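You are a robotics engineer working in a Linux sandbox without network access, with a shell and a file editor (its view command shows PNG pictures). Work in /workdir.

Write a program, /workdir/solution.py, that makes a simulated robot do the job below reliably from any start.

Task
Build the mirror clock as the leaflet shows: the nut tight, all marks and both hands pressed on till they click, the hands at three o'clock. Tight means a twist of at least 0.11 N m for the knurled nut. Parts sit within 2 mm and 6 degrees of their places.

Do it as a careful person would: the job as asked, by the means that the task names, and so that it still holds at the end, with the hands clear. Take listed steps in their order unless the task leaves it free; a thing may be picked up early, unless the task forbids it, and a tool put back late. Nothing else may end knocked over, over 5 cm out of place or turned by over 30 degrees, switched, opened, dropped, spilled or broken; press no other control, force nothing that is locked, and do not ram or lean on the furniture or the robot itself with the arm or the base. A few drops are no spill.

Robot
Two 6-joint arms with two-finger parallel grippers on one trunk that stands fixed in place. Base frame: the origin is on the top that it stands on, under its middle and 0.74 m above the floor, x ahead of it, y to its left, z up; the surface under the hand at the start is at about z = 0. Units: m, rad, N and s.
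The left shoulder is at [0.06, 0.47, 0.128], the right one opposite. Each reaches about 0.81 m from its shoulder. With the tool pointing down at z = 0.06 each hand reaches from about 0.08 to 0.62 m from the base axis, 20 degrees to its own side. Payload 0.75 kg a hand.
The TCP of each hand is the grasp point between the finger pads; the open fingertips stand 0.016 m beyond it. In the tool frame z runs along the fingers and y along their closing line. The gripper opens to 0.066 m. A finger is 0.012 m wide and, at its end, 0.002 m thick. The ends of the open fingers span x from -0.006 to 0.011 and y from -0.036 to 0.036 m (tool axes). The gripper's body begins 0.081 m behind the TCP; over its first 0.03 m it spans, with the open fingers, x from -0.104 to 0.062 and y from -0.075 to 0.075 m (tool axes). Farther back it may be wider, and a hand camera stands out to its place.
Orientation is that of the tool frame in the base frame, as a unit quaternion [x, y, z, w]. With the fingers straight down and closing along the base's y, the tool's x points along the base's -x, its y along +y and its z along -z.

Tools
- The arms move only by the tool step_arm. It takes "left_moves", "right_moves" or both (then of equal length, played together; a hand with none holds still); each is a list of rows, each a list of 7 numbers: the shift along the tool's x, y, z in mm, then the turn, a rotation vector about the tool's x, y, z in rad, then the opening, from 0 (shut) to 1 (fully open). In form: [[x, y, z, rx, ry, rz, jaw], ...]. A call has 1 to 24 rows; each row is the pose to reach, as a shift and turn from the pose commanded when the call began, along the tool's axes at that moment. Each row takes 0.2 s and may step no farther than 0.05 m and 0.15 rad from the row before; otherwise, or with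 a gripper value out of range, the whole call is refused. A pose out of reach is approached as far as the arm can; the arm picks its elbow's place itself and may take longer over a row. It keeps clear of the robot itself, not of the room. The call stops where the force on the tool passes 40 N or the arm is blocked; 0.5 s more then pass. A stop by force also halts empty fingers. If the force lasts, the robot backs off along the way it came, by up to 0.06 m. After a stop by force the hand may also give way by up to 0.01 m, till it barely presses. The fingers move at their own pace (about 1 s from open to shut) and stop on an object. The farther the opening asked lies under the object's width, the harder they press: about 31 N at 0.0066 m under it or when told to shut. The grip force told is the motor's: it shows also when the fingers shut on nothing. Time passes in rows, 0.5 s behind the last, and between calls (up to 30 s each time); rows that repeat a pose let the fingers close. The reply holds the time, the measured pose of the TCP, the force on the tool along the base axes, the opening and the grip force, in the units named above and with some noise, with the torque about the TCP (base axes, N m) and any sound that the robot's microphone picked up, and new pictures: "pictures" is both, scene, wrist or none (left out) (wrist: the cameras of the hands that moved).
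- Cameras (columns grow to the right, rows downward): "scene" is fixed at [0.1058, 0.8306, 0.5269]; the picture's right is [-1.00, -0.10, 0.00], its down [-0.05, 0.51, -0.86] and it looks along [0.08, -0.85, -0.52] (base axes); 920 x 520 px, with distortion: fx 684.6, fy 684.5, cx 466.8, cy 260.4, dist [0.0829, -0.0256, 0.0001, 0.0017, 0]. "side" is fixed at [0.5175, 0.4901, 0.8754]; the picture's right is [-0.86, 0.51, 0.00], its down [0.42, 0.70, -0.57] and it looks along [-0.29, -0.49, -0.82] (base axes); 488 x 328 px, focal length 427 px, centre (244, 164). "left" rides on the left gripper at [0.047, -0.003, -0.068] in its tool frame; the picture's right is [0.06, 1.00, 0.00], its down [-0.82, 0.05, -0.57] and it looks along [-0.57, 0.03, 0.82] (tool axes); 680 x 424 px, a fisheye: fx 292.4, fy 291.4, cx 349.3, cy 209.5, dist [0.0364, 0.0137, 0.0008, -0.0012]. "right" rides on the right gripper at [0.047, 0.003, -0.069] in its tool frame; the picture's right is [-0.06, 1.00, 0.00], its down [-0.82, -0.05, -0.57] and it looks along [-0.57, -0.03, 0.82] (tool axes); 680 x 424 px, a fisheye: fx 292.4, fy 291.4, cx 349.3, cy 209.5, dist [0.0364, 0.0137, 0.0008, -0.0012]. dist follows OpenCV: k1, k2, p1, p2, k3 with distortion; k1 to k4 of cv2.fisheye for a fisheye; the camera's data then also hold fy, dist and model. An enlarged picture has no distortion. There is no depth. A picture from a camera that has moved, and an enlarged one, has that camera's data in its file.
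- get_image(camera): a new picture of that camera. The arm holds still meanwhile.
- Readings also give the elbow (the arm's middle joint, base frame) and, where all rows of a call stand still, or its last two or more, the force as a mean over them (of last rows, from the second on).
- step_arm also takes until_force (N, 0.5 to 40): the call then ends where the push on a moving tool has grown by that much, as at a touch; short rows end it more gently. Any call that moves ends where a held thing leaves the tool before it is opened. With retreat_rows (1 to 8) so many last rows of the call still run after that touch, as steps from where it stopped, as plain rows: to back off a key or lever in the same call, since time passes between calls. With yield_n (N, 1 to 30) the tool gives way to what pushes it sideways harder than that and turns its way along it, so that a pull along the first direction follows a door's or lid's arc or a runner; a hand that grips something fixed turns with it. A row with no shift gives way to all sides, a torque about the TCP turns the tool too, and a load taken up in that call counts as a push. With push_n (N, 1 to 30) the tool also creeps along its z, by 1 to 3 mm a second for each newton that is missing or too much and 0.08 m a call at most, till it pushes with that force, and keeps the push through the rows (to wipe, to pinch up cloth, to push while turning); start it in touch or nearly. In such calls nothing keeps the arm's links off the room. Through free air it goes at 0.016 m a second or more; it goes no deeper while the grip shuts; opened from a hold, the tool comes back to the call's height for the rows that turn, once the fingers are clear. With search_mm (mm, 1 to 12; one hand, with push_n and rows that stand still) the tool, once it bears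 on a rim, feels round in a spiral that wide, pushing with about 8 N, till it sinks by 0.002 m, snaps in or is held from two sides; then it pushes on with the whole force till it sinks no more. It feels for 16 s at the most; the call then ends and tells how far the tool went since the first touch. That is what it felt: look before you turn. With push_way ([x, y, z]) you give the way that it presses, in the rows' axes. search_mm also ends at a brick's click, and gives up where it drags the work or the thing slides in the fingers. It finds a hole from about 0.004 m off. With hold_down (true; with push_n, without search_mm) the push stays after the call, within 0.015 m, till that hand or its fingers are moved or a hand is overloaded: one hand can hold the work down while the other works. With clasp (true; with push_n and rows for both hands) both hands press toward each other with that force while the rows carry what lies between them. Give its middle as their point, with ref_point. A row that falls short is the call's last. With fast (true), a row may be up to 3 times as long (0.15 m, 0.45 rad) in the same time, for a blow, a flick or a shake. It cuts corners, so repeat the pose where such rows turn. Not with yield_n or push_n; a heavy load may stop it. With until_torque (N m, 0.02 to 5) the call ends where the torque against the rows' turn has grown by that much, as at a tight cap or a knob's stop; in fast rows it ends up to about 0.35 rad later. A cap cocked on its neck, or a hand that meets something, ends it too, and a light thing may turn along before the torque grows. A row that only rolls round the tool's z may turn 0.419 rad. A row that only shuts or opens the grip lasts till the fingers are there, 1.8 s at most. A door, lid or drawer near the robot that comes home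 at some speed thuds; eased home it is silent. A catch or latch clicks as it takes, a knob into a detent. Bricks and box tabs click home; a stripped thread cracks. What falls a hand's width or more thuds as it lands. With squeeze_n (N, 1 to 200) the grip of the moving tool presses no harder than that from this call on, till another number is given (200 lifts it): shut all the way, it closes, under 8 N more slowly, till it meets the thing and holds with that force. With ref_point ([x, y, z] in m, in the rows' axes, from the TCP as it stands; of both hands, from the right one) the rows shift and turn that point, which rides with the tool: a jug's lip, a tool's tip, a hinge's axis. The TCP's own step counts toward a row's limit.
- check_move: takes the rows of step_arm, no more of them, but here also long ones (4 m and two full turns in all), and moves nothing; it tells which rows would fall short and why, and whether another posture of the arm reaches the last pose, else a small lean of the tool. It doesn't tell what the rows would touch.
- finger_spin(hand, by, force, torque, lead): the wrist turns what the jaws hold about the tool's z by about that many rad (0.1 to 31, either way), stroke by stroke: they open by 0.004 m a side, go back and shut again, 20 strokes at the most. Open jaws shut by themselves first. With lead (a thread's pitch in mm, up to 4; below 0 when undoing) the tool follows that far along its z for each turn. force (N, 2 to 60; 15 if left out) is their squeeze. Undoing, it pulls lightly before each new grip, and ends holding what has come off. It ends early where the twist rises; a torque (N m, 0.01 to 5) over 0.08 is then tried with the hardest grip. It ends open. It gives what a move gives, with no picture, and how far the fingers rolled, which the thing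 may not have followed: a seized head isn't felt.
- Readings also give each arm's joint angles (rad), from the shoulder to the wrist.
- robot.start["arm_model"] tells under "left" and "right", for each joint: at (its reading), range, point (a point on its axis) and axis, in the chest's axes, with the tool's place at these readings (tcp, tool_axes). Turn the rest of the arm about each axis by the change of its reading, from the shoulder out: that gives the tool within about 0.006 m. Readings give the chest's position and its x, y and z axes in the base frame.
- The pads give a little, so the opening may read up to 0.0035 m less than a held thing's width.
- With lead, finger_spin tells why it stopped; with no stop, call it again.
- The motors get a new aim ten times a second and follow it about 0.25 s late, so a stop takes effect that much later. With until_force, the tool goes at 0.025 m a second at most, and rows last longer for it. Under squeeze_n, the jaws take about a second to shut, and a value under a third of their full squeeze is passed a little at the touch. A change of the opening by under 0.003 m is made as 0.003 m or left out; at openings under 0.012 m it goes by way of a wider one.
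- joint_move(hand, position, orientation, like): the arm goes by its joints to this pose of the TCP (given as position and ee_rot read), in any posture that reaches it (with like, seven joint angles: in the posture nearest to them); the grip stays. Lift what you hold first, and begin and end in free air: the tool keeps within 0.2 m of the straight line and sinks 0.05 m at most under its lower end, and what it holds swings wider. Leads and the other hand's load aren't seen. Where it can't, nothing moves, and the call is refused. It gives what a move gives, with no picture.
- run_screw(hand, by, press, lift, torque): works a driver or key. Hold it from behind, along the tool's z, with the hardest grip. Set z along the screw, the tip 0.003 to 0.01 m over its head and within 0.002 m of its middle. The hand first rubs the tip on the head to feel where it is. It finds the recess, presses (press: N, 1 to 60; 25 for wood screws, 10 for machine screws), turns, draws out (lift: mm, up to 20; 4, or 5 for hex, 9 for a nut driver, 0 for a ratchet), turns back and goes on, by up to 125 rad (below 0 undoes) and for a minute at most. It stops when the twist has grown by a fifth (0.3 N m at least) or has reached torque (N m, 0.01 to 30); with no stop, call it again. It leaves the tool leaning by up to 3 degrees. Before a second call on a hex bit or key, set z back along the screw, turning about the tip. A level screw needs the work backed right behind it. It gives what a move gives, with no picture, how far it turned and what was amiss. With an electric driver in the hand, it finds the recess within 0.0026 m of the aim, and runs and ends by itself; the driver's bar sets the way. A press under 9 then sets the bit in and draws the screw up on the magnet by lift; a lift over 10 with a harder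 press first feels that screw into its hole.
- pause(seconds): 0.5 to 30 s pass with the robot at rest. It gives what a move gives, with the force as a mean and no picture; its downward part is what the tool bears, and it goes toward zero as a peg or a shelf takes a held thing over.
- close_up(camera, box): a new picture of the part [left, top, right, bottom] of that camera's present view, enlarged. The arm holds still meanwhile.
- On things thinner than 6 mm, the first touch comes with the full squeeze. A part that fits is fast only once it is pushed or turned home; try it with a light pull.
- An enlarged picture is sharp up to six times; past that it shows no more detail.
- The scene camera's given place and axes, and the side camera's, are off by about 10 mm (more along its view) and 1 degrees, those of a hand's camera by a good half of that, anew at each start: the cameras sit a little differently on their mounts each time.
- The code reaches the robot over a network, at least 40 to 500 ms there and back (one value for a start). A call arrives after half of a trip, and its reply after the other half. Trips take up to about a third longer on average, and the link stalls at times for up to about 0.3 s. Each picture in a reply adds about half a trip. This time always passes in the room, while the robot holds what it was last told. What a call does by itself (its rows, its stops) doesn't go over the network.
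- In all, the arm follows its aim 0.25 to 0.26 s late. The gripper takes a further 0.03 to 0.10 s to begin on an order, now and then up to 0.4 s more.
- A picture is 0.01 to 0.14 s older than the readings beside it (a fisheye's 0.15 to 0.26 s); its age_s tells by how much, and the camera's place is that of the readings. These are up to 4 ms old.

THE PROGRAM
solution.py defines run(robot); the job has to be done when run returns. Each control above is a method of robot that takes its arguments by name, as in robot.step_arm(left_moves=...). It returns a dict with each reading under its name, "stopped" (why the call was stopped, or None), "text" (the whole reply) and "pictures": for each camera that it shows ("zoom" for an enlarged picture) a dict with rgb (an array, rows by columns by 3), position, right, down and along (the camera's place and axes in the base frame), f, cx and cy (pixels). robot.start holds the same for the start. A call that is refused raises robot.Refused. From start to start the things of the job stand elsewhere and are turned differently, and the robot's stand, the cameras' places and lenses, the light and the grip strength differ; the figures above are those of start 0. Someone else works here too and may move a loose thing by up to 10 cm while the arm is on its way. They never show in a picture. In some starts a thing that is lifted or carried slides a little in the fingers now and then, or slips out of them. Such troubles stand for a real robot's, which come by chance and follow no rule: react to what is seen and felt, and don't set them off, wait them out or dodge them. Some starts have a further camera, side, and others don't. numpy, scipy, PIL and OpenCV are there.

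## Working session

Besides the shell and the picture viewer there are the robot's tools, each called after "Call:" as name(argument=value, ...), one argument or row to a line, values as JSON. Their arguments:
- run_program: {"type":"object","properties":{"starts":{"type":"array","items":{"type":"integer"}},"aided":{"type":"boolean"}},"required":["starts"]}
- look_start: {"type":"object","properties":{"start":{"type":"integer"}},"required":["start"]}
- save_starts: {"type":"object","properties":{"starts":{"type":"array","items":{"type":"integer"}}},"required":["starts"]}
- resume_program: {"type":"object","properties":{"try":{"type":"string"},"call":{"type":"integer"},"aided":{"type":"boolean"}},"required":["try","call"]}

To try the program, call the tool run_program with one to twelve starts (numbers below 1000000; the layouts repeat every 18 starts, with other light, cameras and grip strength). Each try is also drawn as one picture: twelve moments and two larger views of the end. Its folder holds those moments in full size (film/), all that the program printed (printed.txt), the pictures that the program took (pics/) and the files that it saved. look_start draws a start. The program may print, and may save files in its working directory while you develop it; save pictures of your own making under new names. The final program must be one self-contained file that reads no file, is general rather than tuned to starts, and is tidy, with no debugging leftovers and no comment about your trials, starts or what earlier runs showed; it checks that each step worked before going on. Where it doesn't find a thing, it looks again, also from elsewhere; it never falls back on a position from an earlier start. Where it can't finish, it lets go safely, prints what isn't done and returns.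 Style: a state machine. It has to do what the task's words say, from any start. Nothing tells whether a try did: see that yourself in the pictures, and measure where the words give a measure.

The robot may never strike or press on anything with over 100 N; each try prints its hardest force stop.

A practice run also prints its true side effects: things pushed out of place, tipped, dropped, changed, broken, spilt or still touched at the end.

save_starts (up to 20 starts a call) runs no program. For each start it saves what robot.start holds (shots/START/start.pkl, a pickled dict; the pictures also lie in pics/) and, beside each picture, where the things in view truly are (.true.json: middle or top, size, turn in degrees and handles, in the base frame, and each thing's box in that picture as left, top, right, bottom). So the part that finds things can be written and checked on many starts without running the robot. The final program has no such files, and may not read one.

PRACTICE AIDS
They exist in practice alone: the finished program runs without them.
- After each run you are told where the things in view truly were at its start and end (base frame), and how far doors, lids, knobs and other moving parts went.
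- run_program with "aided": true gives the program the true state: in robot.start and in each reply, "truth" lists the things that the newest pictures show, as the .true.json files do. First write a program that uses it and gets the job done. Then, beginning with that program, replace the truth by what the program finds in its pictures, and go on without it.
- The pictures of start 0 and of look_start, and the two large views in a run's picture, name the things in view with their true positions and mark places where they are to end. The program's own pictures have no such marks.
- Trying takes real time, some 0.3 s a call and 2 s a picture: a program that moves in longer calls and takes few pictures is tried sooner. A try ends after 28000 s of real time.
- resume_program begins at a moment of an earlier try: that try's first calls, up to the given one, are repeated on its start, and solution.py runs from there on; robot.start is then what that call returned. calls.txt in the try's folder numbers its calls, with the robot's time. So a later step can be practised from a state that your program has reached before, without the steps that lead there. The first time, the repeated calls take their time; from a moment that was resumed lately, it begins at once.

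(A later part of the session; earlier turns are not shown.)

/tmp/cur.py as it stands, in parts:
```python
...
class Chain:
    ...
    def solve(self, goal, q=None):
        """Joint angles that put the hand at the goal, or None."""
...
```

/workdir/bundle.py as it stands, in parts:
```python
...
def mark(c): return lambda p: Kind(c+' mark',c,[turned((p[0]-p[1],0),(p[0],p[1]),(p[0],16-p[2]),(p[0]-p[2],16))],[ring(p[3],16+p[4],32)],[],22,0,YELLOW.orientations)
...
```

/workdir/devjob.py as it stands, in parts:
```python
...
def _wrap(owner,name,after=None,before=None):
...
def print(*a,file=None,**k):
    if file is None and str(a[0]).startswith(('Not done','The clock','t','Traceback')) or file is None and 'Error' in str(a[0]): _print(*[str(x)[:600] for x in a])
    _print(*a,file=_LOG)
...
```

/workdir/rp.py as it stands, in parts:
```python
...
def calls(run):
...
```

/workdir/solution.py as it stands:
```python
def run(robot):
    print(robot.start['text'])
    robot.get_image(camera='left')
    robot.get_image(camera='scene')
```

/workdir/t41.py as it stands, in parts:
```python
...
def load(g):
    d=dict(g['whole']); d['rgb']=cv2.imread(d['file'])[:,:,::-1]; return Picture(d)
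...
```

Call:
resume_program(
  try="029_start119",
  call=210,
)

```text
start 119: the program ran to its end; ended at 281 s after 2 calls; force stops 0; side effects: mc mark on the floor; picture: runs/032_start119/film.png
truly, at the start (base frame, m): centre rosette middle [0.427, 0.195, 0.013], turned -176.0 degrees; yellow round mark middle [0.272, -0.342, 0.016], turned -73.0 degrees; green round mark middle [0.232, -0.467, 0.011], turned 177.0 degrees; red diamond mark middle [0.348, -0.274, 0.016], turned -6.0 degrees; green round mark middle [0.213, -0.27, 0.016], turned 97.0 degrees; yellow round mark middle [0.177, -0.466, 0.011], turned -173.0 degrees; red diamond mark middle [0.215, -0.34, 0.016], turned 12.0 degrees; yellow round mark middle [0.272, 0.062, 0.016], turned 29.0 degrees; green round mark middle [0.27, 0.12, 0.016], turned 46.0 degrees; red diamond mark middle [0.27, 0.18, 0.016], turned 63.0 degrees; green round mark middle [0.218, 0.205, 0.016], turned 152.0 degrees; yellow round mark middle [0.115, 0.109, 0.008], turned 101.0 degrees; red diamond mark middle [0.164, 0.095, 0.012], turned -160.0 degrees; knurled nut middle [0.333, -0.454, 0.011], turned -72.0 degrees; hour hand middle [0.325, 0.081, 0.013], turned 117.0 degrees; minute hand middle [0.396, -0.335, 0.015], turned -170.0 degrees
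truly, at the end (base frame, m): centre rosette middle [0.427, 0.195, 0.013], turned -176.0 degrees; yellow round mark middle [0.272, -0.342, 0.016], turned -73.0 degrees; green round mark middle [0.232, -0.467, 0.011], turned 177.0 degrees; red diamond mark middle [0.403, -0.111, 0.039], turned 0.0 degrees; green round mark middle [0.213, -0.27, 0.016], turned 97.0 degrees; yellow round mark middle [0.177, -0.466, 0.011], turned -173.0 degrees; red diamond mark middle [0.306, -0.207, 0.039], turned -1.0 degrees; yellow round mark middle [0.272, 0.062, 0.016], turned 29.0 degrees; green round mark middle [0.27, 0.12, 0.016], turned 46.0 degrees; red diamond mark middle [0.209, -0.11, 0.039], turned 90.0 degrees; green round mark middle [0.218, 0.205, 0.016], turned 152.0 degrees; yellow round mark middle [-0.141, -0.297, -0.335], turned -140.0 degrees; red diamond mark middle [0.307, -0.013, 0.039], turned -91.0 degrees; knurled nut middle [0.333, -0.454, 0.011], turned -72.0 degrees; hour hand middle [0.325, 0.081, 0.013], turned 117.0 degrees; minute hand middle [0.396, -0.335, 0.015], turned -170.0 degrees
time_s: 280.8
left_position: [0.2213, -0.0655, 0.0681]
left_ee_rot: [0.634, 0.771, -0.021, 0.054]
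left_ft_force: [0.8, 0.9, -5.6]
left_torque: [-0.1, -0.03, -0.12]
left_width: 0.0334
left_gripper_force: 0.1
left_joint angles: [1.288, 0.712, 0.0, 1.026, -0.028, 1.292, -0.084]
left_elbow: [0.1271, 0.2389, 0.316]
right_position: [0.3156, -0.4707, 0.1846]
right_ee_rot: [-0.044, 0.999, -0.003, 0.004]
right_ft_force: [0.6, 0.2, -0.1]
right_torque: [0.01, 0.02, -0.03]
right_width: 0.0318
right_gripper_force: 0.1
right_joint angles: [0.002, -0.335, 0.0, 2.061, -0.007, 1.407, -0.084]
right_elbow: [0.0179, -0.47, 0.431]
left joints allow a turn about the tool's z of: [2.967, -3.142]
chest position: [-0.0, 0.0001, 0.128]
chest axes: [[1.0, 0.0, 0.0], [0.0, 1.0, 0.0], [0.0, 0.0, 1.0]]
```

Call:
resume_program(
  try="029_start119",
  call=207,
)

```text
start 119: the program ran to its end; ended at 277 s after 2 calls; force stops 0; side effects: mc mark is still touched; picture: runs/033_start119/film.png
truly, at the start (base frame, m): centre rosette middle [0.427, 0.195, 0.013], turned -176.0 degrees; yellow round mark middle [0.272, -0.342, 0.016], turned -73.0 degrees; green round mark middle [0.232, -0.467, 0.011], turned 177.0 degrees; red diamond mark middle [0.348, -0.274, 0.016], turned -6.0 degrees; green round mark middle [0.213, -0.27, 0.016], turned 97.0 degrees; yellow round mark middle [0.177, -0.466, 0.011], turned -173.0 degrees; red diamond mark middle [0.215, -0.34, 0.016], turned 12.0 degrees; yellow round mark middle [0.272, 0.062, 0.016], turned 29.0 degrees; green round mark middle [0.27, 0.12, 0.016], turned 46.0 degrees; red diamond mark middle [0.27, 0.18, 0.016], turned 63.0 degrees; green round mark middle [0.218, 0.205, 0.016], turned 152.0 degrees; yellow round mark middle [0.115, 0.109, 0.008], turned 101.0 degrees; red diamond mark middle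 [0.164, 0.095, 0.012], turned -160.0 degrees; knurled nut middle [0.333, -0.454, 0.011], turned -72.0 degrees; hour hand middle [0.325, 0.081, 0.013], turned 117.0 degrees; minute hand middle [0.396, -0.335, 0.015], turned -170.0 degrees
truly, at the end (base frame, m): centre rosette middle [0.427, 0.195, 0.013], turned -176.0 degrees; yellow round mark middle [0.272, -0.342, 0.016], turned -73.0 degrees; green round mark middle [0.232, -0.467, 0.011], turned 177.0 degrees; red diamond mark middle [0.403, -0.111, 0.039], turned 0.0 degrees; green round mark middle [0.213, -0.27, 0.016], turned 97.0 degrees; yellow round mark middle [0.177, -0.466, 0.011], turned -173.0 degrees; red diamond mark middle [0.306, -0.207, 0.039], turned -1.0 degrees; yellow round mark middle [0.272, 0.062, 0.016], turned 29.0 degrees; green round mark middle [0.27, 0.12, 0.016], turned 46.0 degrees; red diamond mark middle [0.209, -0.11, 0.039], turned 90.0 degrees; green round mark middle [0.218, 0.205, 0.016], turned 152.0 degrees; yellow round mark middle [0.223, -0.061, 0.04], turned 111.0 degrees; red diamond mark middle [0.307, -0.013, 0.039], turned -91.0 degrees; knurled nut middle [0.333, -0.454, 0.011], turned -72.0 degrees; hour hand middle [0.325, 0.081, 0.013], turned 117.0 degrees; minute hand middle [0.396, -0.335, 0.015], turned -170.0 degrees
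time_s: 277.0
left_position: [0.221, -0.0649, 0.0499]
left_ee_rot: [0.634, 0.772, -0.022, 0.052]
left_ft_force: [3.5, -9.0, 16.2]
left_torque: [0.14, 0.02, -0.09]
left_width: 0.0205
left_gripper_force: 32.4
left_joint angles: [1.286, 0.726, 0.0, 1.063, -0.024, 1.243, -0.084]
left_elbow: [0.1281, 0.2359, 0.313]
right_position: [0.3156, -0.4707, 0.1846]
right_ee_rot: [-0.044, 0.999, -0.003, 0.004]
right_ft_force: [0.6, 0.2, -0.1]
right_torque: [0.01, 0.02, -0.03]
right_width: 0.0318
right_gripper_force: 0.1
right_joint angles: [0.002, -0.335, 0.0, 2.061, -0.007, 1.407, -0.084]
right_elbow: [0.0179, -0.47, 0.431]
left joints allow a turn about the tool's z of: [2.967, -3.142]
chest position: [-0.0, 0.0001, 0.128]
chest axes: [[1.0, 0.0, 0.0001], [0.0, 1.0, 0.0], [-0.0001, 0.0, 1.0]]
```

Call:
resume_program(
  try="029_start119",
  call=209,
)

```text
start 119: the program ran to its end; ended at 280 s after 2 calls; force stops 0; side effects: mc mark on the floor; picture: runs/034_start119/film.png
truly, at the start (base frame, m): centre rosette middle [0.427, 0.195, 0.013], turned -176.0 degrees; yellow round mark middle [0.272, -0.342, 0.016], turned -73.0 degrees; green round mark middle [0.232, -0.467, 0.011], turned 177.0 degrees; red diamond mark middle [0.348, -0.274, 0.016], turned -6.0 degrees; green round mark middle [0.213, -0.27, 0.016], turned 97.0 degrees; yellow round mark middle [0.177, -0.466, 0.011], turned -173.0 degrees; red diamond mark middle [0.215, -0.34, 0.016], turned 12.0 degrees; yellow round mark middle [0.272, 0.062, 0.016], turned 29.0 degrees; green round mark middle [0.27, 0.12, 0.016], turned 46.0 degrees; red diamond mark middle [0.27, 0.18, 0.016], turned 63.0 degrees; green round mark middle [0.218, 0.205, 0.016], turned 152.0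 degrees; yellow round mark middle [0.115, 0.109, 0.008], turned 101.0 degrees; red diamond mark middle [0.164, 0.095, 0.012], turned -160.0 degrees; knurled nut middle [0.333, -0.454, 0.011], turned -72.0 degrees; hour hand middle [0.325, 0.081, 0.013], turned 117.0 degrees; minute hand middle [0.396, -0.335, 0.015], turned -170.0 degrees
truly, at the end (base frame, m): centre rosette middle [0.427, 0.195, 0.013], turned -176.0 degrees; yellow round mark middle [0.272, -0.342, 0.016], turned -73.0 degrees; green round mark middle [0.232, -0.467, 0.011], turned 177.0 degrees; red diamond mark middle [0.403, -0.111, 0.039], turned 0.0 degrees; green round mark middle [0.213, -0.27, 0.016], turned 97.0 degrees; yellow round mark middle [0.177, -0.466, 0.011], turned -173.0 degrees; red diamond mark middle [0.306, -0.207, 0.039], turned -1.0 degrees; yellow round mark middle [0.272, 0.062, 0.016], turned 29.0 degrees; green round mark middle [0.27, 0.12, 0.016], turned 46.0 degrees; red diamond mark middle [0.209, -0.11, 0.039], turned 90.0 degrees; green round mark middle [0.218, 0.205, 0.016], turned 152.0 degrees; yellow round mark middle [0.022, -0.135, 0.011], turned 53.0 degrees; red diamond mark middle [0.307, -0.013, 0.039], turned -91.0 degrees; knurled nut middle [0.333, -0.454, 0.011], turned -72.0 degrees; hour hand middle [0.325, 0.081, 0.013], turned 117.0 degrees; minute hand middle [0.396, -0.335, 0.015], turned -170.0 degrees
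time_s: 279.4
left_position: [0.2219, -0.0671, 0.0539]
left_ee_rot: [0.634, 0.771, -0.023, 0.057]
left_ft_force: [0.0, 1.9, 0.2]
left_mean force: [-0.1, -0.45, 0.15]
left_torque: [-0.08, 0.09, -0.03]
left_width: 0.0334
left_gripper_force: 0.0
left_joint angles: [1.286, 0.726, 0.0, 1.049, -0.026, 1.248, -0.084]
left_elbow: [0.128, 0.2361, 0.313]
right_position: [0.3155, -0.4707, 0.1845]
right_ee_rot: [-0.044, 0.999, -0.003, 0.004]
right_ft_force: [0.3, 0.6, -0.3]
right_mean force: [0.37, -0.03, -0.07]
right_torque: [0.0, -0.02, -0.01]
right_width: 0.0318
right_gripper_force: 0.0
right_joint angles: [0.002, -0.335, 0.0, 2.061, -0.007, 1.407, -0.084]
right_elbow: [0.018, -0.4702, 0.431]
left joints allow a turn about the tool's z of: [2.967, -3.142]
chest position: [-0.0, 0.0001, 0.128]
chest axes: [[1.0, 0.0, 0.0], [0.0, 1.0, 0.0], [0.0, 0.0, 1.0]]
```

Call:
resume_program(
  try="029_start119",
  call=205,
)

```text
start 119: the program ran to its end; ended at 275 s after 2 calls; force stops 0; side effects: mc mark is still touched; picture: runs/035_start119/film.png
truly, at the start (base frame, m): centre rosette middle [0.427, 0.195, 0.013], turned -176.0 degrees; yellow round mark middle [0.272, -0.342, 0.016], turned -73.0 degrees; green round mark middle [0.232, -0.467, 0.011], turned 177.0 degrees; red diamond mark middle [0.348, -0.274, 0.016], turned -6.0 degrees; green round mark middle [0.213, -0.27, 0.016], turned 97.0 degrees; yellow round mark middle [0.177, -0.466, 0.011], turned -173.0 degrees; red diamond mark middle [0.215, -0.34, 0.016], turned 12.0 degrees; yellow round mark middle [0.272, 0.062, 0.016], turned 29.0 degrees; green round mark middle [0.27, 0.12, 0.016], turned 46.0 degrees; red diamond mark middle [0.27, 0.18, 0.016], turned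 63.0 degrees; green round mark middle [0.218, 0.205, 0.016], turned 152.0 degrees; yellow round mark middle [0.115, 0.109, 0.008], turned 101.0 degrees; red diamond mark middle [0.164, 0.095, 0.012], turned -160.0 degrees; knurled nut middle [0.333, -0.454, 0.011], turned -72.0 degrees; hour hand middle [0.325, 0.081, 0.013], turned 117.0 degrees; minute hand middle [0.396, -0.335, 0.015], turned -170.0 degrees
truly, at the end (base frame, m): centre rosette middle [0.427, 0.195, 0.013], turned -176.0 degrees; yellow round mark middle [0.272, -0.342, 0.016], turned -73.0 degrees; green round mark middle [0.232, -0.467, 0.011], turned 177.0 degrees; red diamond mark middle [0.403, -0.111, 0.039], turned 0.0 degrees; green round mark middle [0.213, -0.27, 0.016], turned 97.0 degrees; yellow round mark middle [0.177, -0.466, 0.011], turned -173.0 degrees; red diamond mark middle [0.306, -0.207, 0.039], turned -1.0 degrees; yellow round mark middle [0.272, 0.062, 0.016], turned 29.0 degrees; green round mark middle [0.27, 0.12, 0.016], turned 46.0 degrees; red diamond mark middle [0.209, -0.11, 0.039], turned 90.0 degrees; green round mark middle [0.218, 0.205, 0.016], turned 152.0 degrees; yellow round mark middle [0.223, -0.061, 0.04], turned 106.0 degrees; red diamond mark middle [0.307, -0.013, 0.039], turned -91.0 degrees; knurled nut middle [0.333, -0.454, 0.011], turned -72.0 degrees; hour hand middle [0.325, 0.081, 0.013], turned 117.0 degrees; minute hand middle [0.396, -0.335, 0.015], turned -170.0 degrees
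time_s: 274.4
left_position: [0.2211, -0.0653, 0.0551]
left_ee_rot: [0.634, 0.771, -0.023, 0.055]
left_ft_force: [-2.1, 10.3, 9.2]
left_torque: [-0.15, 0.06, -0.07]
left_width: 0.0203
left_gripper_force: 32.4
left_joint angles: [1.286, 0.717, 0.0, 1.059, -0.024, 1.248, -0.084]
left_elbow: [0.1281, 0.2379, 0.315]
right_position: [0.3156, -0.4707, 0.1846]
right_ee_rot: [-0.044, 0.999, -0.003, 0.004]
right_ft_force: [0.7, 0.2, -0.1]
right_torque: [0.01, 0.02, -0.03]
right_width: 0.0318
right_gripper_force: 0.1
right_joint angles: [0.002, -0.335, 0.0, 2.061, -0.007, 1.407, -0.084]
right_elbow: [0.0179, -0.47, 0.431]
left joints allow a turn about the tool's z of: [2.967, -3.142]
chest position: [-0.0, 0.0001, 0.128]
chest axes: [[1.0, 0.0, 0.0001], [0.0, 1.0, 0.0], [-0.0001, 0.0, 1.0]]
```

```bash
cd /workdir && cat src/[a-y]_*.py > solution.py; cat devrobot.py; cat devjob.py | head -120; ls runs | sed 's/_start.*//' | uniq -c | tr '\n' ' '; ls runs/*/calls.pkl | sed 's/_start.*//' | uniq -c | tr '\n' ' '
```

```text
# ---- development wrapper (not part of the final program)
import pickle as _pk, time as _tm, traceback as _tb
np.set_printoptions(precision=4,suppress=True,linewidth=200)
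_LOG=open('log.txt','w',buffering=1)
_W0=_tm.time()
def say(*a):
    print(*[np.round(x,4) if isinstance(x,(np.ndarray,float)) else x for x in a],file=_LOG)
LIMIT=1700
class Limit(BaseException): pass
def mm(x): return np.round(np.asarray(x)*1000,1)
class Recorder:
    def __init__(s,robot):
        s._r=robot; s.start=robot.start; s.Refused=robot.Refused; s._f=open('calls.pkl','wb'); s.n=0; s.npic=0; s.truth=robot.start.get('truth'); s.t=0
        _pk.dump(('start',{},s._strip(robot.start)),s._f)
    def _strip(s,r):
        r=dict(r); r['pictures']={k:{a:b for a,b in v.items() if a!='rgb'} for k,v in r.get('pictures',{}).items()}
        return r
    def __getattr__(s,name):
        def call(**kw):
            s.n+=1
            if s.t>LIMIT: raise Limit('dev time limit')
            r=getattr(s._r,name)(**kw)
            s.last=r; s.npic+=len(r.get('pictures',{}))
            if r.get('truth'): s.truth=r['truth']
            _pk.dump((name,kw,s._strip(r)),s._f); s._f.flush()
            side=kw.get('hand') or ('left' if 'left_moves' in kw else 'right' if 'right_moves' in kw else None)
            if side and 'time_s' in r:
                s.t=r['time_s']
                extra=[l for l in r['text'].split('\n') if l and not l.startswith(('left_','right_','chest','time_s')) and 'joints allow' not in l and not l.startswith(('stops so far','stopped'))]
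                opts={k:v for k,v in kw.items() if not k.endswith('_moves') and k not in('hand','pictures','position','orientation')}
                say(f"  [{s.n} {name[:5]} {side[0]} t{r['time_s']:.0f} w{_tm.time()-_W0:.0f} n{len(kw.get(side+'_moves',[]))}"+(f" pic{s.npic}" if r.get('pictures') else '')+']',opts or '',mm(r[side+'_position']),'F',r[side+'_ft_force'],'w',r[side+'_width'],r[side+'_gripper_force'],(r['stopped'] or '')[:70],extra or '')
            elif r.get('pictures'): say(f"  [{s.n} {name} pic{s.npic}]")
            return r
        return call
def guarded(f):
    def run(robot):
        try: f(Recorder(robot))
        except (Exception,Limit): say(_tb.format_exc()); print(_tb.format_exc()[-600:])
    return run

# ---- tracing (not part of the final program)
import functools as _ft, os as _os
_T0=_tm.time()
def _P(T):
    if T is None: return None
    return f"{mm(T[:3,3]).tolist()} t{np.degrees(tilt_of(T)):.1f} y{np.degrees(yaw_of(T)):.1f}"
def _wrap(owner,name,after=None,before=None):
    f=getattr(owner,name) if owner else globals()[name]
    @_ft.wraps(f)
    def g(*a,**k):
        if before: say(before(*a,**k))
        try: r=f(*a,**k)
        except Exception as e:
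            if before and name in _STATES: say('!!',name,repr(e)[:200])
            if name in _STATES and not isinstance(e,Trouble): say(_tb.format_exc())
            raise
        if after: say(after(r,*a,**k))
        return r
    if owner: setattr(owner,name,g)
    else: globals()[name]=g
_STATES='calibrate survey choose look pick carry set_down insert press screw straighten check recover find_dial give_up finish'.split()
for _n in _STATES: _wrap(Job,_n,before=(lambda n:lambda s:f"== {n} {s.arm.side[0]} {s.seat.name if s.seat else ''} t{s.robot.t:.0f} call{s.robot.n} w{_tm.time()-_T0:.0f}"+(f" at {mm(s.thing.place).tolist()}" if n=='look' else ''))(_n))
_wrap(Job,'glance',after=lambda r,s:'glance '+' '.join(f"{b.colour[0]}{len(b.kinds)}{np.round(b.place[:2]*1000).astype(int).tolist()}" for b in r).replace(', ',',')+f' things {len(s.things)}')
_wrap(Job,'see_dial',after=lambda r,s:f'dial {_P(s.dial)}')
_wrap(Job,'measure',after=lambda r,s,kind,g,l:f'measure {kind.name} s{r[1]:.2f} {_P(r[0])} guess-off {mm(untwist(inv(g[0])@r[0])).tolist()}')
_wrap(Job,'inspect',after=lambda r,s:f'held {_P(s.held)}')
_wrap(Job,'measure_seated',after=lambda r,s,*h:f'seated {_P(r)}')
_wrap(Calibration,'agrees',after=lambda r,s:f'cal max {np.abs(s.misses(s.x)).max():.1f} views {[len(v) for v in s.views.values()]} dial {_P(s.dial)} '+' '.join(str(mm(a.errors).tolist()) for a in s.arms))
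_wrap(None,'recognise',after=lambda r,*a:f'recognise {r[0].name if r[0] else None} s{r[2]:.2f} {_P(r[1])}')
_wrap(None,'plan_grasp',after=lambda r,arm,rel,kind,part,*a:'  no grasp' if r[0] is None else f'  grasp {arm.side[0]} c{r[2]:.1f} {_P(r[0])} head{arm.chain.heading(r[0]):.2f} w{r[1]} held {_P(inv(r[0])@part)}')
_wrap(None,'plan_seating',after=lambda r,*a:f'seating {_P(r)}')
_wrap(None,'plan_spot',after=lambda r,arm,rel,kind,held,*a:f'spot {_P(r)} part {_P(r@held)}')
_wrap(Arm,'bear',after=lambda r,s,g,f,**k:f'   bear {f} off {mm(-s.miss(g)).tolist()}')
_wrap(Arm,'settle',after=lambda r,s,g,*a:f'   settled off {mm(-s.miss(g)).tolist()}')
_wrap(Arm,'roll',after=lambda r,s,*a,**k:f"   roll q5 {s.q[5]} torque {s.robot.last[s.side+'_torque']}")
_run0=run
_print=print
def print(*a,file=None,**k):
    if file is None and str(a[0]).startswith(('Not done','The clock','t','Traceback')) or file is None and 'Error' in str(a[0]): _print(*[str(x)[:600] for x in a])
    _print(*a,file=_LOG)
def _main(robot):
    job=Job(robot)
    if ONLY: job.todo=[s for s in job.todo if ONLY(s)]
    job.run(); print(f't{robot.t:.0f} calls {robot.n} pics {robot.npic}')
run=guarded(_main)
_wrap(Arm,'torque_after',after=lambda r,s,a:f'torque {r:.3f}')
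_wrap(Job,'tighten',after=lambda r,s,h:f'tighten {r:.3f}')
def _truth(s):
    t=s.robot.truth
    if not t: return ''
    t=t['things'] if isinstance(t,dict) else t
    return 'TRUE '+' '.join(f"{x['name']} {x['yaw']}" for x in t if 'nut' in x['name'] or 'rosette' in x['name'])
_wrap(Job,'look_at_seat',after=lambda r,s,*a:_truth(s))
_wrap(Job,'wind_back',after=lambda r,s,*a:_truth(s))
      1 002       1 003       3 004       4 005       2 006       1 007       1 008       2 009       6 010       2 011       2 012      12 013       1 014       4 015      12 016       8 017      12 018      12 019       6 020       9 021       1 022      12 023      12 024      10 025      12 026      12 027       8 028      12 029       1 030       1 031       1 032       1 033       1 034       1 035       4 runs/005       2 runs/006       1 runs/007       1 runs/008       2 runs/009       6 runs/010       2 runs/011       2 runs/012      12 runs/013       1 runs/014       4 runs/015      12 runs/016       8 runs/017      12 runs/018      12 runs/019       6 runs/020       9 runs/021      12 runs/023      10 runs/025      12 runs/026      12 runs/027       8 runs/028 
```

```bash
cd /workdir && sed -n '/== insert . yellow/,/== choose/p' runs/026_start6[0-1]/log.txt 2>/dev/null | head -60 | cut -c1-170; ls -d runs/02[3-6]*; cat > /tmp/ins.py <<'E'
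import re,glob,sys,numpy as np
rows=[]
for f in sorted(glob.glob('runs/02[3-7]_*/log.txt')+glob.glob('runs/019_*/log.txt')):
    L=open(f).read().split('\n')
    i=0
    while i<len(L):
        m=re.match(r'== insert (.) (.*?) t(\d+)',L[i])
        if not m: i+=1; continue
        j=i+1; bears=[]; snap=None
        while j<len(L) and not L[j].startswith('=='):
            b=re.match(r'   bear (\S+) off (\[.*\])',L[j])
            c=re.match(r'  \[(\d+) step_ . .*?\] *\[(.*?)\] F (\[.*?\]) w',L[j])
            if c:
                pos=np.array(c.group(2).split(),float); F=eval(c.group(3))
                if 'snap' in L[j] and snap is None: snap=len(bears)
            if b: bears.append((float(b.group(1)),eval(b.group(2)),pos,F))
            j+=1
        rows.append((f,m.group(1),m.group(2),bears,snap,L[j] if j<len(L) else ''))
        i=j
import pickle; pickle.dump(rows,open('/tmp/ins.pkl','wb'))
marks=[r for r in rows if 'mark' in r[2] and r[3] and r[3][-1][0]==0 and len(r[3])>1]
print(len(marks))
from collections import Counter
print(Counter((r[3][r[4]][0] if r[4] is not None and r[4]<len(r[3]) else None) for r in marks))
for clicked in (True,False):
    S=[r for r in marks if (r[4] is not None)==clicked]
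    rise=np.array([r[3][-1][2][2]-r[3][-2][2][2] for r in S]); low=np.array([r[3][-2][1][2] for r in S])
    print(clicked,len(S),'rise pct',np.percentile(rise,[5,25,50,75,95,100]),'low',np.percentile(low,[0,5,25,50,75,95]))
    if not clicked:
        for r,a in zip(S,rise):
            if a>1.5: print(r[0],r[2],a.round(1),[(b[0],b[1][2]) for b in r[3]],r[3][-2][3],r[3][-1][3])
E
python3 /tmp/ins.py
```

```text
runs/023_start48
runs/023_start49
runs/023_start50
runs/023_start51
runs/023_start52
runs/023_start53
runs/023_start54
runs/023_start55
runs/023_start56
runs/023_start57
runs/023_start58
runs/023_start59
runs/024_start60
runs/024_start61
runs/024_start62
runs/024_start63
runs/024_start64
runs/024_start65
runs/024_start66
runs/024_start67
runs/024_start68
runs/024_start69
runs/024_start70
runs/024_start71
runs/025_start101
runs/025_start12
runs/025_start42
runs/025_start46
runs/025_start47
runs/025_start49
runs/025_start55
runs/025_start64
runs/025_start65
runs/025_start83
runs/026_start12
runs/026_start40
runs/026_start41
runs/026_start42
runs/026_start43
runs/026_start46
runs/026_start47
runs/026_start49
runs/026_start55
runs/026_start64
runs/026_start65
runs/026_start83
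305
Counter({None: 106, 6.0: 64, 12.0: 64, 9.0: 61, 0.0: 6, 3.0: 4})
True 200 rise pct [-0.205  0.     0.1    0.1    0.2    0.8  ] low [-4.5   -2.305 -0.4   -0.1    0.3    0.605]
False 105 rise pct [0.1 0.2 0.3 0.4 0.6 1.9] low [-3.6  -2.08  0.    0.5   0.8   1.2 ]
runs/019_start47/log.txt red mark at 6 1.9 [(6.0, 1.5), (9.0, 1.4), (12.0, 1.4), (0.0, 1.9)] [-0.7, 5.4, 13.4] [-0.9, -0.8, 1.2]
```

```bash
cd /workdir && cat bx.sh o_all.py && cat > o_119.py <<'E'
ONLY=None
LIMIT=300
_wrap(Job,'let_go',before=lambda s:f'learnt {s.arm.learnt[0]} {s.arm.learnt[1]} q {s.arm.q} cmd {s.arm.chain.solve(s.arm.command,s.arm.q)}',after=lambda r,s:f'after q {s.arm.q} cmd {s.arm.chain.solve(s.arm.command,s.arm.q)}')
E
./bx.sh devjob.py o_119.py; tail -3 solution.py | cut -c1-100
```

```text
#!/bin/bash
# experiment build: library + dev wrapper + given files
cd /workdir; cat src/[a-y]_*.py devrobot.py "$@" > solution.py; python3 -m py_compile solution.py
ONLY=None
ONLY=None
LIMIT=300
_wrap(Job,'let_go',before=lambda s:f'learnt {s.arm.learnt[0]} {s.arm.learnt[1]} q {s.arm.q} cmd {s.a
```

Call:
run_program(
  starts=[119],
)

```text
start 119: the program ran to its end; ended at 301 s after 217 calls; force stops 0; side effects: none; picture: runs/036_start119/film.png
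truly, at the start (base frame, m): centre rosette middle [0.427, 0.195, 0.013], turned -176.0 degrees; yellow round mark middle [0.272, -0.342, 0.016], turned -73.0 degrees; green round mark middle [0.232, -0.467, 0.011], turned 177.0 degrees; red diamond mark middle [0.348, -0.274, 0.016], turned -6.0 degrees; green round mark middle [0.213, -0.27, 0.016], turned 97.0 degrees; yellow round mark middle [0.177, -0.466, 0.011], turned -173.0 degrees; red diamond mark middle [0.215, -0.34, 0.016], turned 12.0 degrees; yellow round mark middle [0.272, 0.062, 0.016], turned 29.0 degrees; green round mark middle [0.27, 0.12, 0.016], turned 46.0 degrees; red diamond mark middle [0.27, 0.18, 0.016], turned 63.0 degrees; green round mark middle [0.218, 0.205, 0.016], turned 152.0 degrees; yellow round mark middle [0.115, 0.109, 0.008], turned 101.0 degrees; red diamond mark middle [0.164, 0.095, 0.012], turned -160.0 degrees; knurled nut middle [0.333, -0.454, 0.011], turned -72.0 degrees; hour hand middle [0.325, 0.081, 0.013], turned 117.0 degrees; minute hand middle [0.396, -0.335, 0.015], turned -170.0 degrees
truly, at the end (base frame, m): centre rosette middle [0.427, 0.195, 0.013], turned -176.0 degrees; yellow round mark middle [0.272, -0.342, 0.016], turned -73.0 degrees; green round mark middle [0.232, -0.467, 0.011], turned 177.0 degrees; red diamond mark middle [0.403, -0.11, 0.039], turned 0.0 degrees; green round mark middle [0.213, -0.27, 0.016], turned 97.0 degrees; yellow round mark middle [0.177, -0.466, 0.011], turned -173.0 degrees; red diamond mark middle [0.305, -0.206, 0.039], turned 0.0 degrees; yellow round mark middle [0.272, 0.062, 0.016], turned 29.0 degrees; green round mark middle [0.27, 0.12, 0.016], turned 46.0 degrees; red diamond mark middle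 [0.209, -0.108, 0.039], turned 90.0 degrees; green round mark middle [0.218, 0.205, 0.016], turned 152.0 degrees; yellow round mark middle [0.223, -0.06, 0.039], turned 110.0 degrees; red diamond mark middle [0.307, -0.012, 0.039], turned -91.0 degrees; knurled nut middle [0.333, -0.454, 0.011], turned -72.0 degrees; hour hand middle [0.325, 0.081, 0.013], turned 117.0 degrees; minute hand middle [0.396, -0.335, 0.015], turned -170.0 degrees
```

```bash
cd /workdir && cat src/[a-y]_*.py > solution.py; grep -n 'learnt\|after q' runs/036_start119/log.txt | cut -c1-260; awk '/== carry . yellow/{p=1} p' runs/036_start119/log.txt | head -70 | cut -c1-230
```

```text
102:learnt [ 0.     -0.0024 -0.0032  0.0006  0.      0.0026] [-0.0002  0.      0.     -0.0012  0.0029 -0.0013] q [ 0.82   0.155  1.977  0.002  0.99  -0.056] cmd [ 0.8203  0.1717  1.991   0.0007  0.9883 -0.0555]
106:after q [ 0.82   0.155  1.976 -0.002  0.986 -0.056] cmd [ 0.8208  0.1432  1.9711  0.0012  0.9864 -0.0548]
174:learnt [ 0.0004 -0.0036 -0.0046  0.0013 -0.0008  0.001 ] [-0.0002  0.0019  0.0024 -0.0002  0.0024 -0.0013] q [ 0.815  0.564  1.33  -0.017  1.218 -0.045] cmd [ 0.817   0.5831  1.346  -0.0151  1.2227 -0.0465]
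178:after q [ 0.815  0.564  1.33  -0.019  1.218 -0.045] cmd [ 0.8156  0.5444  1.324  -0.018   1.2163 -0.0437]
225:learnt [ 0.     -0.0033  0.001  -0.0005  0.0007 -0.0046] [-0.0005  0.      0.0022  0.0033 -0.0018 -0.0026] q [0.974 0.693 1.154 0.335 1.251 1.599] cmd [0.9734 0.7085 1.1598 0.3117 1.2552 1.5952]
229:after q [0.976 0.696 1.147 0.333 1.258 1.604] cmd [0.9746 0.6716 1.1447 0.335  1.2504 1.6006]
281:learnt [ 0.0001 -0.0029 -0.0004  0.0008  0.0027 -0.0011] [-0.0005  0.      0.0019  0.0017  0.0041 -0.0038] q [ 1.384  0.78   0.979 -0.199  1.134  0.606] cmd [ 1.3867  0.7946  0.9904 -0.1874  1.1435  0.6038]
285:after q [ 1.384  0.78   0.977 -0.199  1.133  0.604] cmd [ 1.3848  0.7583  0.9685 -0.2007  1.1306  0.6077]
328:learnt [ 0.0006 -0.0022  0.0012  0.0004  0.0027  0.0031] [-0.0005  0.      0.0024 -0.0001 -0.0005 -0.0025] q [ 1.283  0.714  1.084 -0.016  1.215 -0.103] cmd [ 1.284   0.7338  1.0962 -0.0139  1.2221 -0.1044]
332:after q [ 1.285  0.714  1.084 -0.012  1.213 -0.105] cmd [ 1.2835  0.6939  1.0736 -0.0173  1.2129 -0.1032]
== carry l yellow mark at 7 t266 call194 w676
seating [224.0, -61.8, 38.4] t5.6 y-75.3
  [195 step_ l t269 w684 n12]  [219.  -66.2  71.5] F [0.5, -1.7, 3.5] w 0.0203 32.5  
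  [197 get_image pic41]
dial [306.9, -108.9, 35.9] t0.1 y-0.7
  [198 close_up pic42]
measure yellow mark s0.93 [220.3, -58.9, 47.0] t1.1 y6.2 guess-off [0.1, 0.5, -0.8, 21.9, 7.1, 18.4]
held [-3.7, 0.2, -8.5] t7.1 y81.1
seating [223.9, -61.9, 39.8] t7.0 y-76.8
== insert l yellow mark at 7 t269 call198 w691
  [199 step_ l t272 w694 n2]  [221.  -64.7  61.1] F [2.0, -7.6, 1.0] w 0.0203 32.9  
  [200 step_ l t273 w696 n2]  [221.7 -66.4  61.9] F [-2.5, 8.5, -2.4] w 0.0203 33.3  
   settled off [0.2, 0.2, -1.0, 9.8, -16.5, -9.0]
  [201 step_ l t274 w700 n2]  [221.5 -66.7  57.9] F [2.9, -6.6, 1.1] w 0.0203 32.3  
  [202 step_ l t275 w706 n3]  [221.3 -65.3  54.7] F [-1.2, 5.4, 4.4] w 0.0203 33.3  
   bear 3 off [-0.4, 1.2, 0.8, 5.3, -2.5, -2.4]
  [203 step_ l t276 w711 n3]  [221.3 -65.6  53.9] F [-1.4, 5.8, 9.9] w 0.0203 33.3  
   bear 6 off [-0.4, 0.9, 0.0, 5.3, -2.3, -2.5]
  [204 step_ l t278 w717 n3]  [221.2 -65.3  50.8] F [-0.3, 0.9, 10.4] w 0.0203 33.4  
   bear 9 off [-0.5, 1.2, -3.1, 5.1, 0.5, 0.5]
  [205 step_ l t279 w723 n3]  [221.6 -65.5  49.6] F [0.6, -0.6, 15.0] w 0.0205 32.8  ['heard: snap']
   bear 12 off [-0.2, 0.9, -4.2, 3.4, 1.8, 1.9]
learnt [ 0.0006 -0.0022  0.0012  0.0004  0.0027  0.0031] [-0.0005  0.      0.0024 -0.0001 -0.0005 -0.0025] q [ 1.283  0.714  1.084 -0.016  1.215 -0.103] cmd [ 1.284   0.7338  1.0962 -0.0139  1.2221 -0.1044]
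  [206 step_ l t280 w730 n3]  [221.3 -65.5  50. ] F [0.5, -2.4, 1.1] w 0.0203 33.4  ['heard: pop']
   bear 0 off [-0.3, 0.0, 0.4, 0.1, -0.1, -1.6]
  [207 step_ l t282 w734 n1]  [220.9 -66.3  50. ] F [0.1, -1.1, -0.3] w 0.0334 0.0  ['heard: snap']
after q [ 1.285  0.714  1.084 -0.012  1.213 -0.105] cmd [ 1.2835  0.6939  1.0736 -0.0173  1.2129 -0.1032]
  [208 step_ l t283 w736 n3]  [221.5 -66.6  62.1] F [1.2, 1.2, -5.5] w 0.0334 0.1  
== check l yellow mark at 7 t283 call208 w736
== choose l yellow mark at 7 t283 call208 w736
  grasp l c3.9 [272.5, 54.3, 14.3] t22.9 y-60.0 head0.05 w0.022 held [-4.7, 0.0, -7.1] t22.9 y60.0
  grasp r c0.5 [271.9, 56.0, 14.0] t5.7 y70.0 head0.03 w0.022 held [-1.2, 0.0, -7.9] t5.7 y-70.0
  [209 step_ l t289 w747 n24]  [317.1 468.6 185.1] F [7.3, 0.0, 1.0] w 0.0334 0.1  
  [210 step_ l t289 w749 n1]  [316.7 469.1 184.9] F [3.3, -1.0, 1.9] w 0.0334 0.0  
== look r yellow mark at 11 t289 call210 w749 at [271.8, 55.6, 14.0]
  [211 step_ r t295 w759 n23]  [265.   38.2  77.3] F [0.7, 1.2, 3.8] w 0.0658 0.0  
  [213 get_image pic43]
glance o1[422,198] g1[270,125] y2[272,65] w1[319,87] things 13
  [214 close_up pic44]
recognise yellow mark s0.97 [271.2, 61.5, 9.2] t0.2 y4.7
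== pick r yellow mark at 11 t295 call214 w766
  grasp r c0.9 [271.4, 61.9, 17.2] t5.7 y64.7 head-0.06 w0.022 held [-1.2, 0.0, -7.9] t5.9 y-60.0
  [215 step_ r t299 w771 n4]  [271.4  64.1  50.1] F [-0.8, -3.4, 3.0] w 0.0347 0.0  
  [216 step_ r t300 w774 n2]  [270.2  65.6  43.6] F [3.5, 10.0, 2.1] w 0.0347 0.0  
   settled off [0.0, -0.1, -1.4, 10.7, 3.6, 0.9]
  [217 step_ r t301 w776 n2]  [270.3  66.3  30.9] F [-6.1, -17.6, 0.7] w 0.0347 0.1  
Traceback (most recent call last):
  File "solution.py", line 2168, in run
    try: f(Recorder(robot))
         ~^^^^^^^^^^^^^^^^^
  File "solution.py", line 2215, in _main
    job.run(); print(f't{robot.t:.0f} calls {robot.n} pics {robot.npic}')
    ~~~~~~~^^
  File "solution.py", line 1474, in run
    state = state()
  File "solution.py", line 2183, in g
    try: r=f(*a,**k)
           ~^^^^^^^^
  File "solution.py", line 1824, in pick
    if not self.take():
           ~~~~~~~~~^^
  File "solution.py", line 1806, in take
    arm.settle(grasp, 0.002, 0.0012, 2)
    ~~~~~~~~~~^^^^^^^^^^^^^^^^^^^^^^^^^
  File "solution.py", line 2183, in g
    try: r=f(*a,**k)
           ~^^^^^^^^
  File "solution.py", line 796, in settle
    self.correct(miss, norm(miss[:2]) > 0.004 or norm(miss[3:5]) > 0.025)
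    ~~~~~~~~~~~~^^^^^^^^^^^^^^^^^^^^^^^^^^^^^^^^^^^^^^^^^^^^^^^^^^^^^^^^^
```

```bash
cd /workdir && grep -ho "heard: [a-z ,]*" runs/*/log.txt | sort | uniq -c; grep -n "heard:.*pop" runs/*/log.txt | cut -c1-200 | tail -40
```

```text
      1 heard: pop
    712 heard: snap
      6 heard: thud
runs/036_start119/log.txt:329:  [206 step_ l t280 w730 n3]  [221.3 -65.5  50. ] F [0.5, -2.4, 1.1] w 0.0203 33.4  ['heard: pop']
```

```bash
cd /workdir && cat > /tmp/ins2.py <<'E'
import pickle,numpy as np
from collections import defaultdict
rows=pickle.load(open('/tmp/ins.pkl','rb'))
marks=[r for r in rows if 'mark' in r[2] and r[3] and r[3][-1][0]==0 and len(r[3])>1]
for f in (3,6,9,12):
  for k in ('red','round'):
    z=np.array([[b[1][2] for b in r[3] if b[0]==f][-1] for r in marks if any(b[0]==f for b in r[3]) and (('red' in r[2])==(k=='red'))])
    print(f,k,len(z),np.percentile(z,[0,2,5,25,50,75,95,100]).round(1),'slid<-1.2:',(z<-1.2).sum())
for r in marks:
    if min(b[1][2] for b in r[3])<-2: print(r[0][5:17],r[2],r[4],[(b[0],b[1][2]) for b in r[3]])
E
python3 /tmp/ins2.py
cat > /tmp/prs.py <<'E'
import re,glob,numpy as np
from collections import Counter
C=Counter()
for f in sorted(glob.glob('runs/02[3-7]_*/log.txt')+glob.glob('runs/01[689]_*/log.txt')):
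    L=open(f).read().split('\n'); i=0
    while i<len(L):
        m=re.match(r'== press (.) (.*?mark.*?) t(\d+)',L[i])
        if not m: i+=1; continue
        j=i+1; force=None; snap=False; at=None
        while j<len(L) and not L[j].startswith('=='):
            if 'snap' in L[j]: snap=True
            b=re.match(r'   bear (\S+) off',L[j])
            if b and snap and at is None: at=b.group(1)
            if L[j].startswith('!!'): at='trouble'
            j+=1
        C[at]+=1
        if at in(None,'trouble'): print(f,L[i])
        i=j
print(C)
E
python3 /tmp/prs.py; python3 - <<'E'
import pickle
f=open('/workdir/runs/036_start119/calls.pkl','rb')
while True:
    try: n,kw,r=pickle.load(f)
    except EOFError: break
    if r.get('heard'): print(repr(r['heard']))
E
```

```text
3 red 93 [-0.1  0.3  0.6  1.1  1.9  3.3  4.2  4.8] slid<-1.2: 0
3 round 187 [-0.8  0.6  0.8  1.1  1.3  1.6  3.5  4.4] slid<-1.2: 0
6 red 99 [-0.7 -0.6 -0.3  0.5  0.8  1.   1.5  2.1] slid<-1.2: 0
6 round 202 [-0.6 -0.4 -0.2  0.4  0.8  1.1  1.4  1.6] slid<-1.2: 0
9 red 83 [-0.8 -0.6 -0.5  0.3  0.6  0.8  1.4  1.9] slid<-1.2: 0
9 round 154 [-2.7 -2.2 -1.4 -0.3  0.3  0.9  1.3  1.6] slid<-1.2: 9
12 red 61 [-1.  -0.8 -0.6  0.2  0.5  0.8  1.3  1.8] slid<-1.2: 0
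12 round 115 [-4.5 -3.4 -2.8 -0.8 -0.1  0.4  1.1  1.4] slid<-1.2: 26
019_start36/ green mark at 10 3 [(3.0, 1.1), (6.0, -0.1), (9.0, -1.7), (12.0, -2.8), (0.0, 0.2)]
019_start37/ green mark at 10 3 [(3.0, 1.7), (6.0, 0.7), (9.0, -1.3), (12.0, -2.5), (0.0, -0.0)]
019_start38/ green mark at 8 3 [(3.0, 1.7), (6.0, 1.4), (9.0, -0.8), (12.0, -2.4), (0.0, 0.0)]
019_start39/ yellow mark at 7 None [(3.0, 1.4), (6.0, 1.2), (9.0, -0.8), (12.0, -3.2), (0.0, 0.3)]
019_start39/ green mark at 2 5 [(3.0, 3.5), (3.0, 2.9), (1.0, 1.4), (6.0, 0.7), (9.0, -1.1), (12.0, -2.3), (0.0, 0.1)]
019_start39/ green mark at 8 2 [(6.0, 1.2), (9.0, -0.6), (12.0, -2.8), (0.0, 0.1)]
019_start41/ yellow mark at 7 3 [(3.0, 0.6), (6.0, -0.5), (9.0, -2.3), (12.0, -3.3), (0.0, 0.1)]
019_start42/ yellow mark at 7 None [(6.0, 0.9), (9.0, 0.4), (12.0, -2.5), (0.0, -0.9)]
019_start43/ yellow mark at 1 None [(3.0, 0.8), (6.0, 0.2), (9.0, -2.2), (12.0, -2.4), (0.0, 1.0)]
019_start44/ green mark at 10 None [(6.0, 1.1), (9.0, -1.0), (12.0, -3.6), (0.0, 0.4)]
019_start44/ green mark at 2 2 [(6.0, 0.5), (9.0, -1.5), (12.0, -2.9), (0.0, 0.4)]
019_start46/ yellow mark at 7 4 [(3.0, 1.2), (6.0, 0.5), (9.0, -0.6), (12.0, -2.2), (0.0, -0.6)]
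019_start46/ green mark at 2 2 [(6.0, 1.0), (9.0, -0.5), (12.0, -2.6), (0.0, 0.1)]
023_start48/ green mark at 10 3 [(3.0, 0.7), (6.0, 0.5), (9.0, -0.6), (12.0, -2.5), (0.0, 0.1)]
023_start49/ green mark at 10 2 [(3.0, 0.8), (6.0, 0.3), (9.0, -2.2), (0.0, -0.1)]
023_start55/ green mark at 2 None [(3.0, 1.1), (6.0, -0.0), (9.0, -1.8), (12.0, -2.3), (0.0, 0.3)]
023_start56/ green mark at 2 3 [(3.0, 1.4), (6.0, 1.3), (9.0, -0.9), (12.0, -4.5), (0.0, -0.0)]
023_start56/ green mark at 10 None [(3.0, 5.0), (1.0, 4.9), (3.0, 4.8), (1.0, 4.8), (3.0, 4.8), (1.0, 4.9), (3.0, 4.6), (1.0, 4.7), (3.0, 1.1), (6.0, 0.6), (9.0, 0.0), (12.0, -2.2), (0.0, -1.2)]
023_start59/ green mark at 4 5 [(3.0, 1.4), (6.0, 0.3), (9.0, -2.7), (12.0, -3.4), (0.0, 0.1)]
Counter({'14': 71, '18': 68, '22': 13, '9': 2})
'snap'
'snap'
'snap'
'snap'
'snap'
'pop'
'snap'
```

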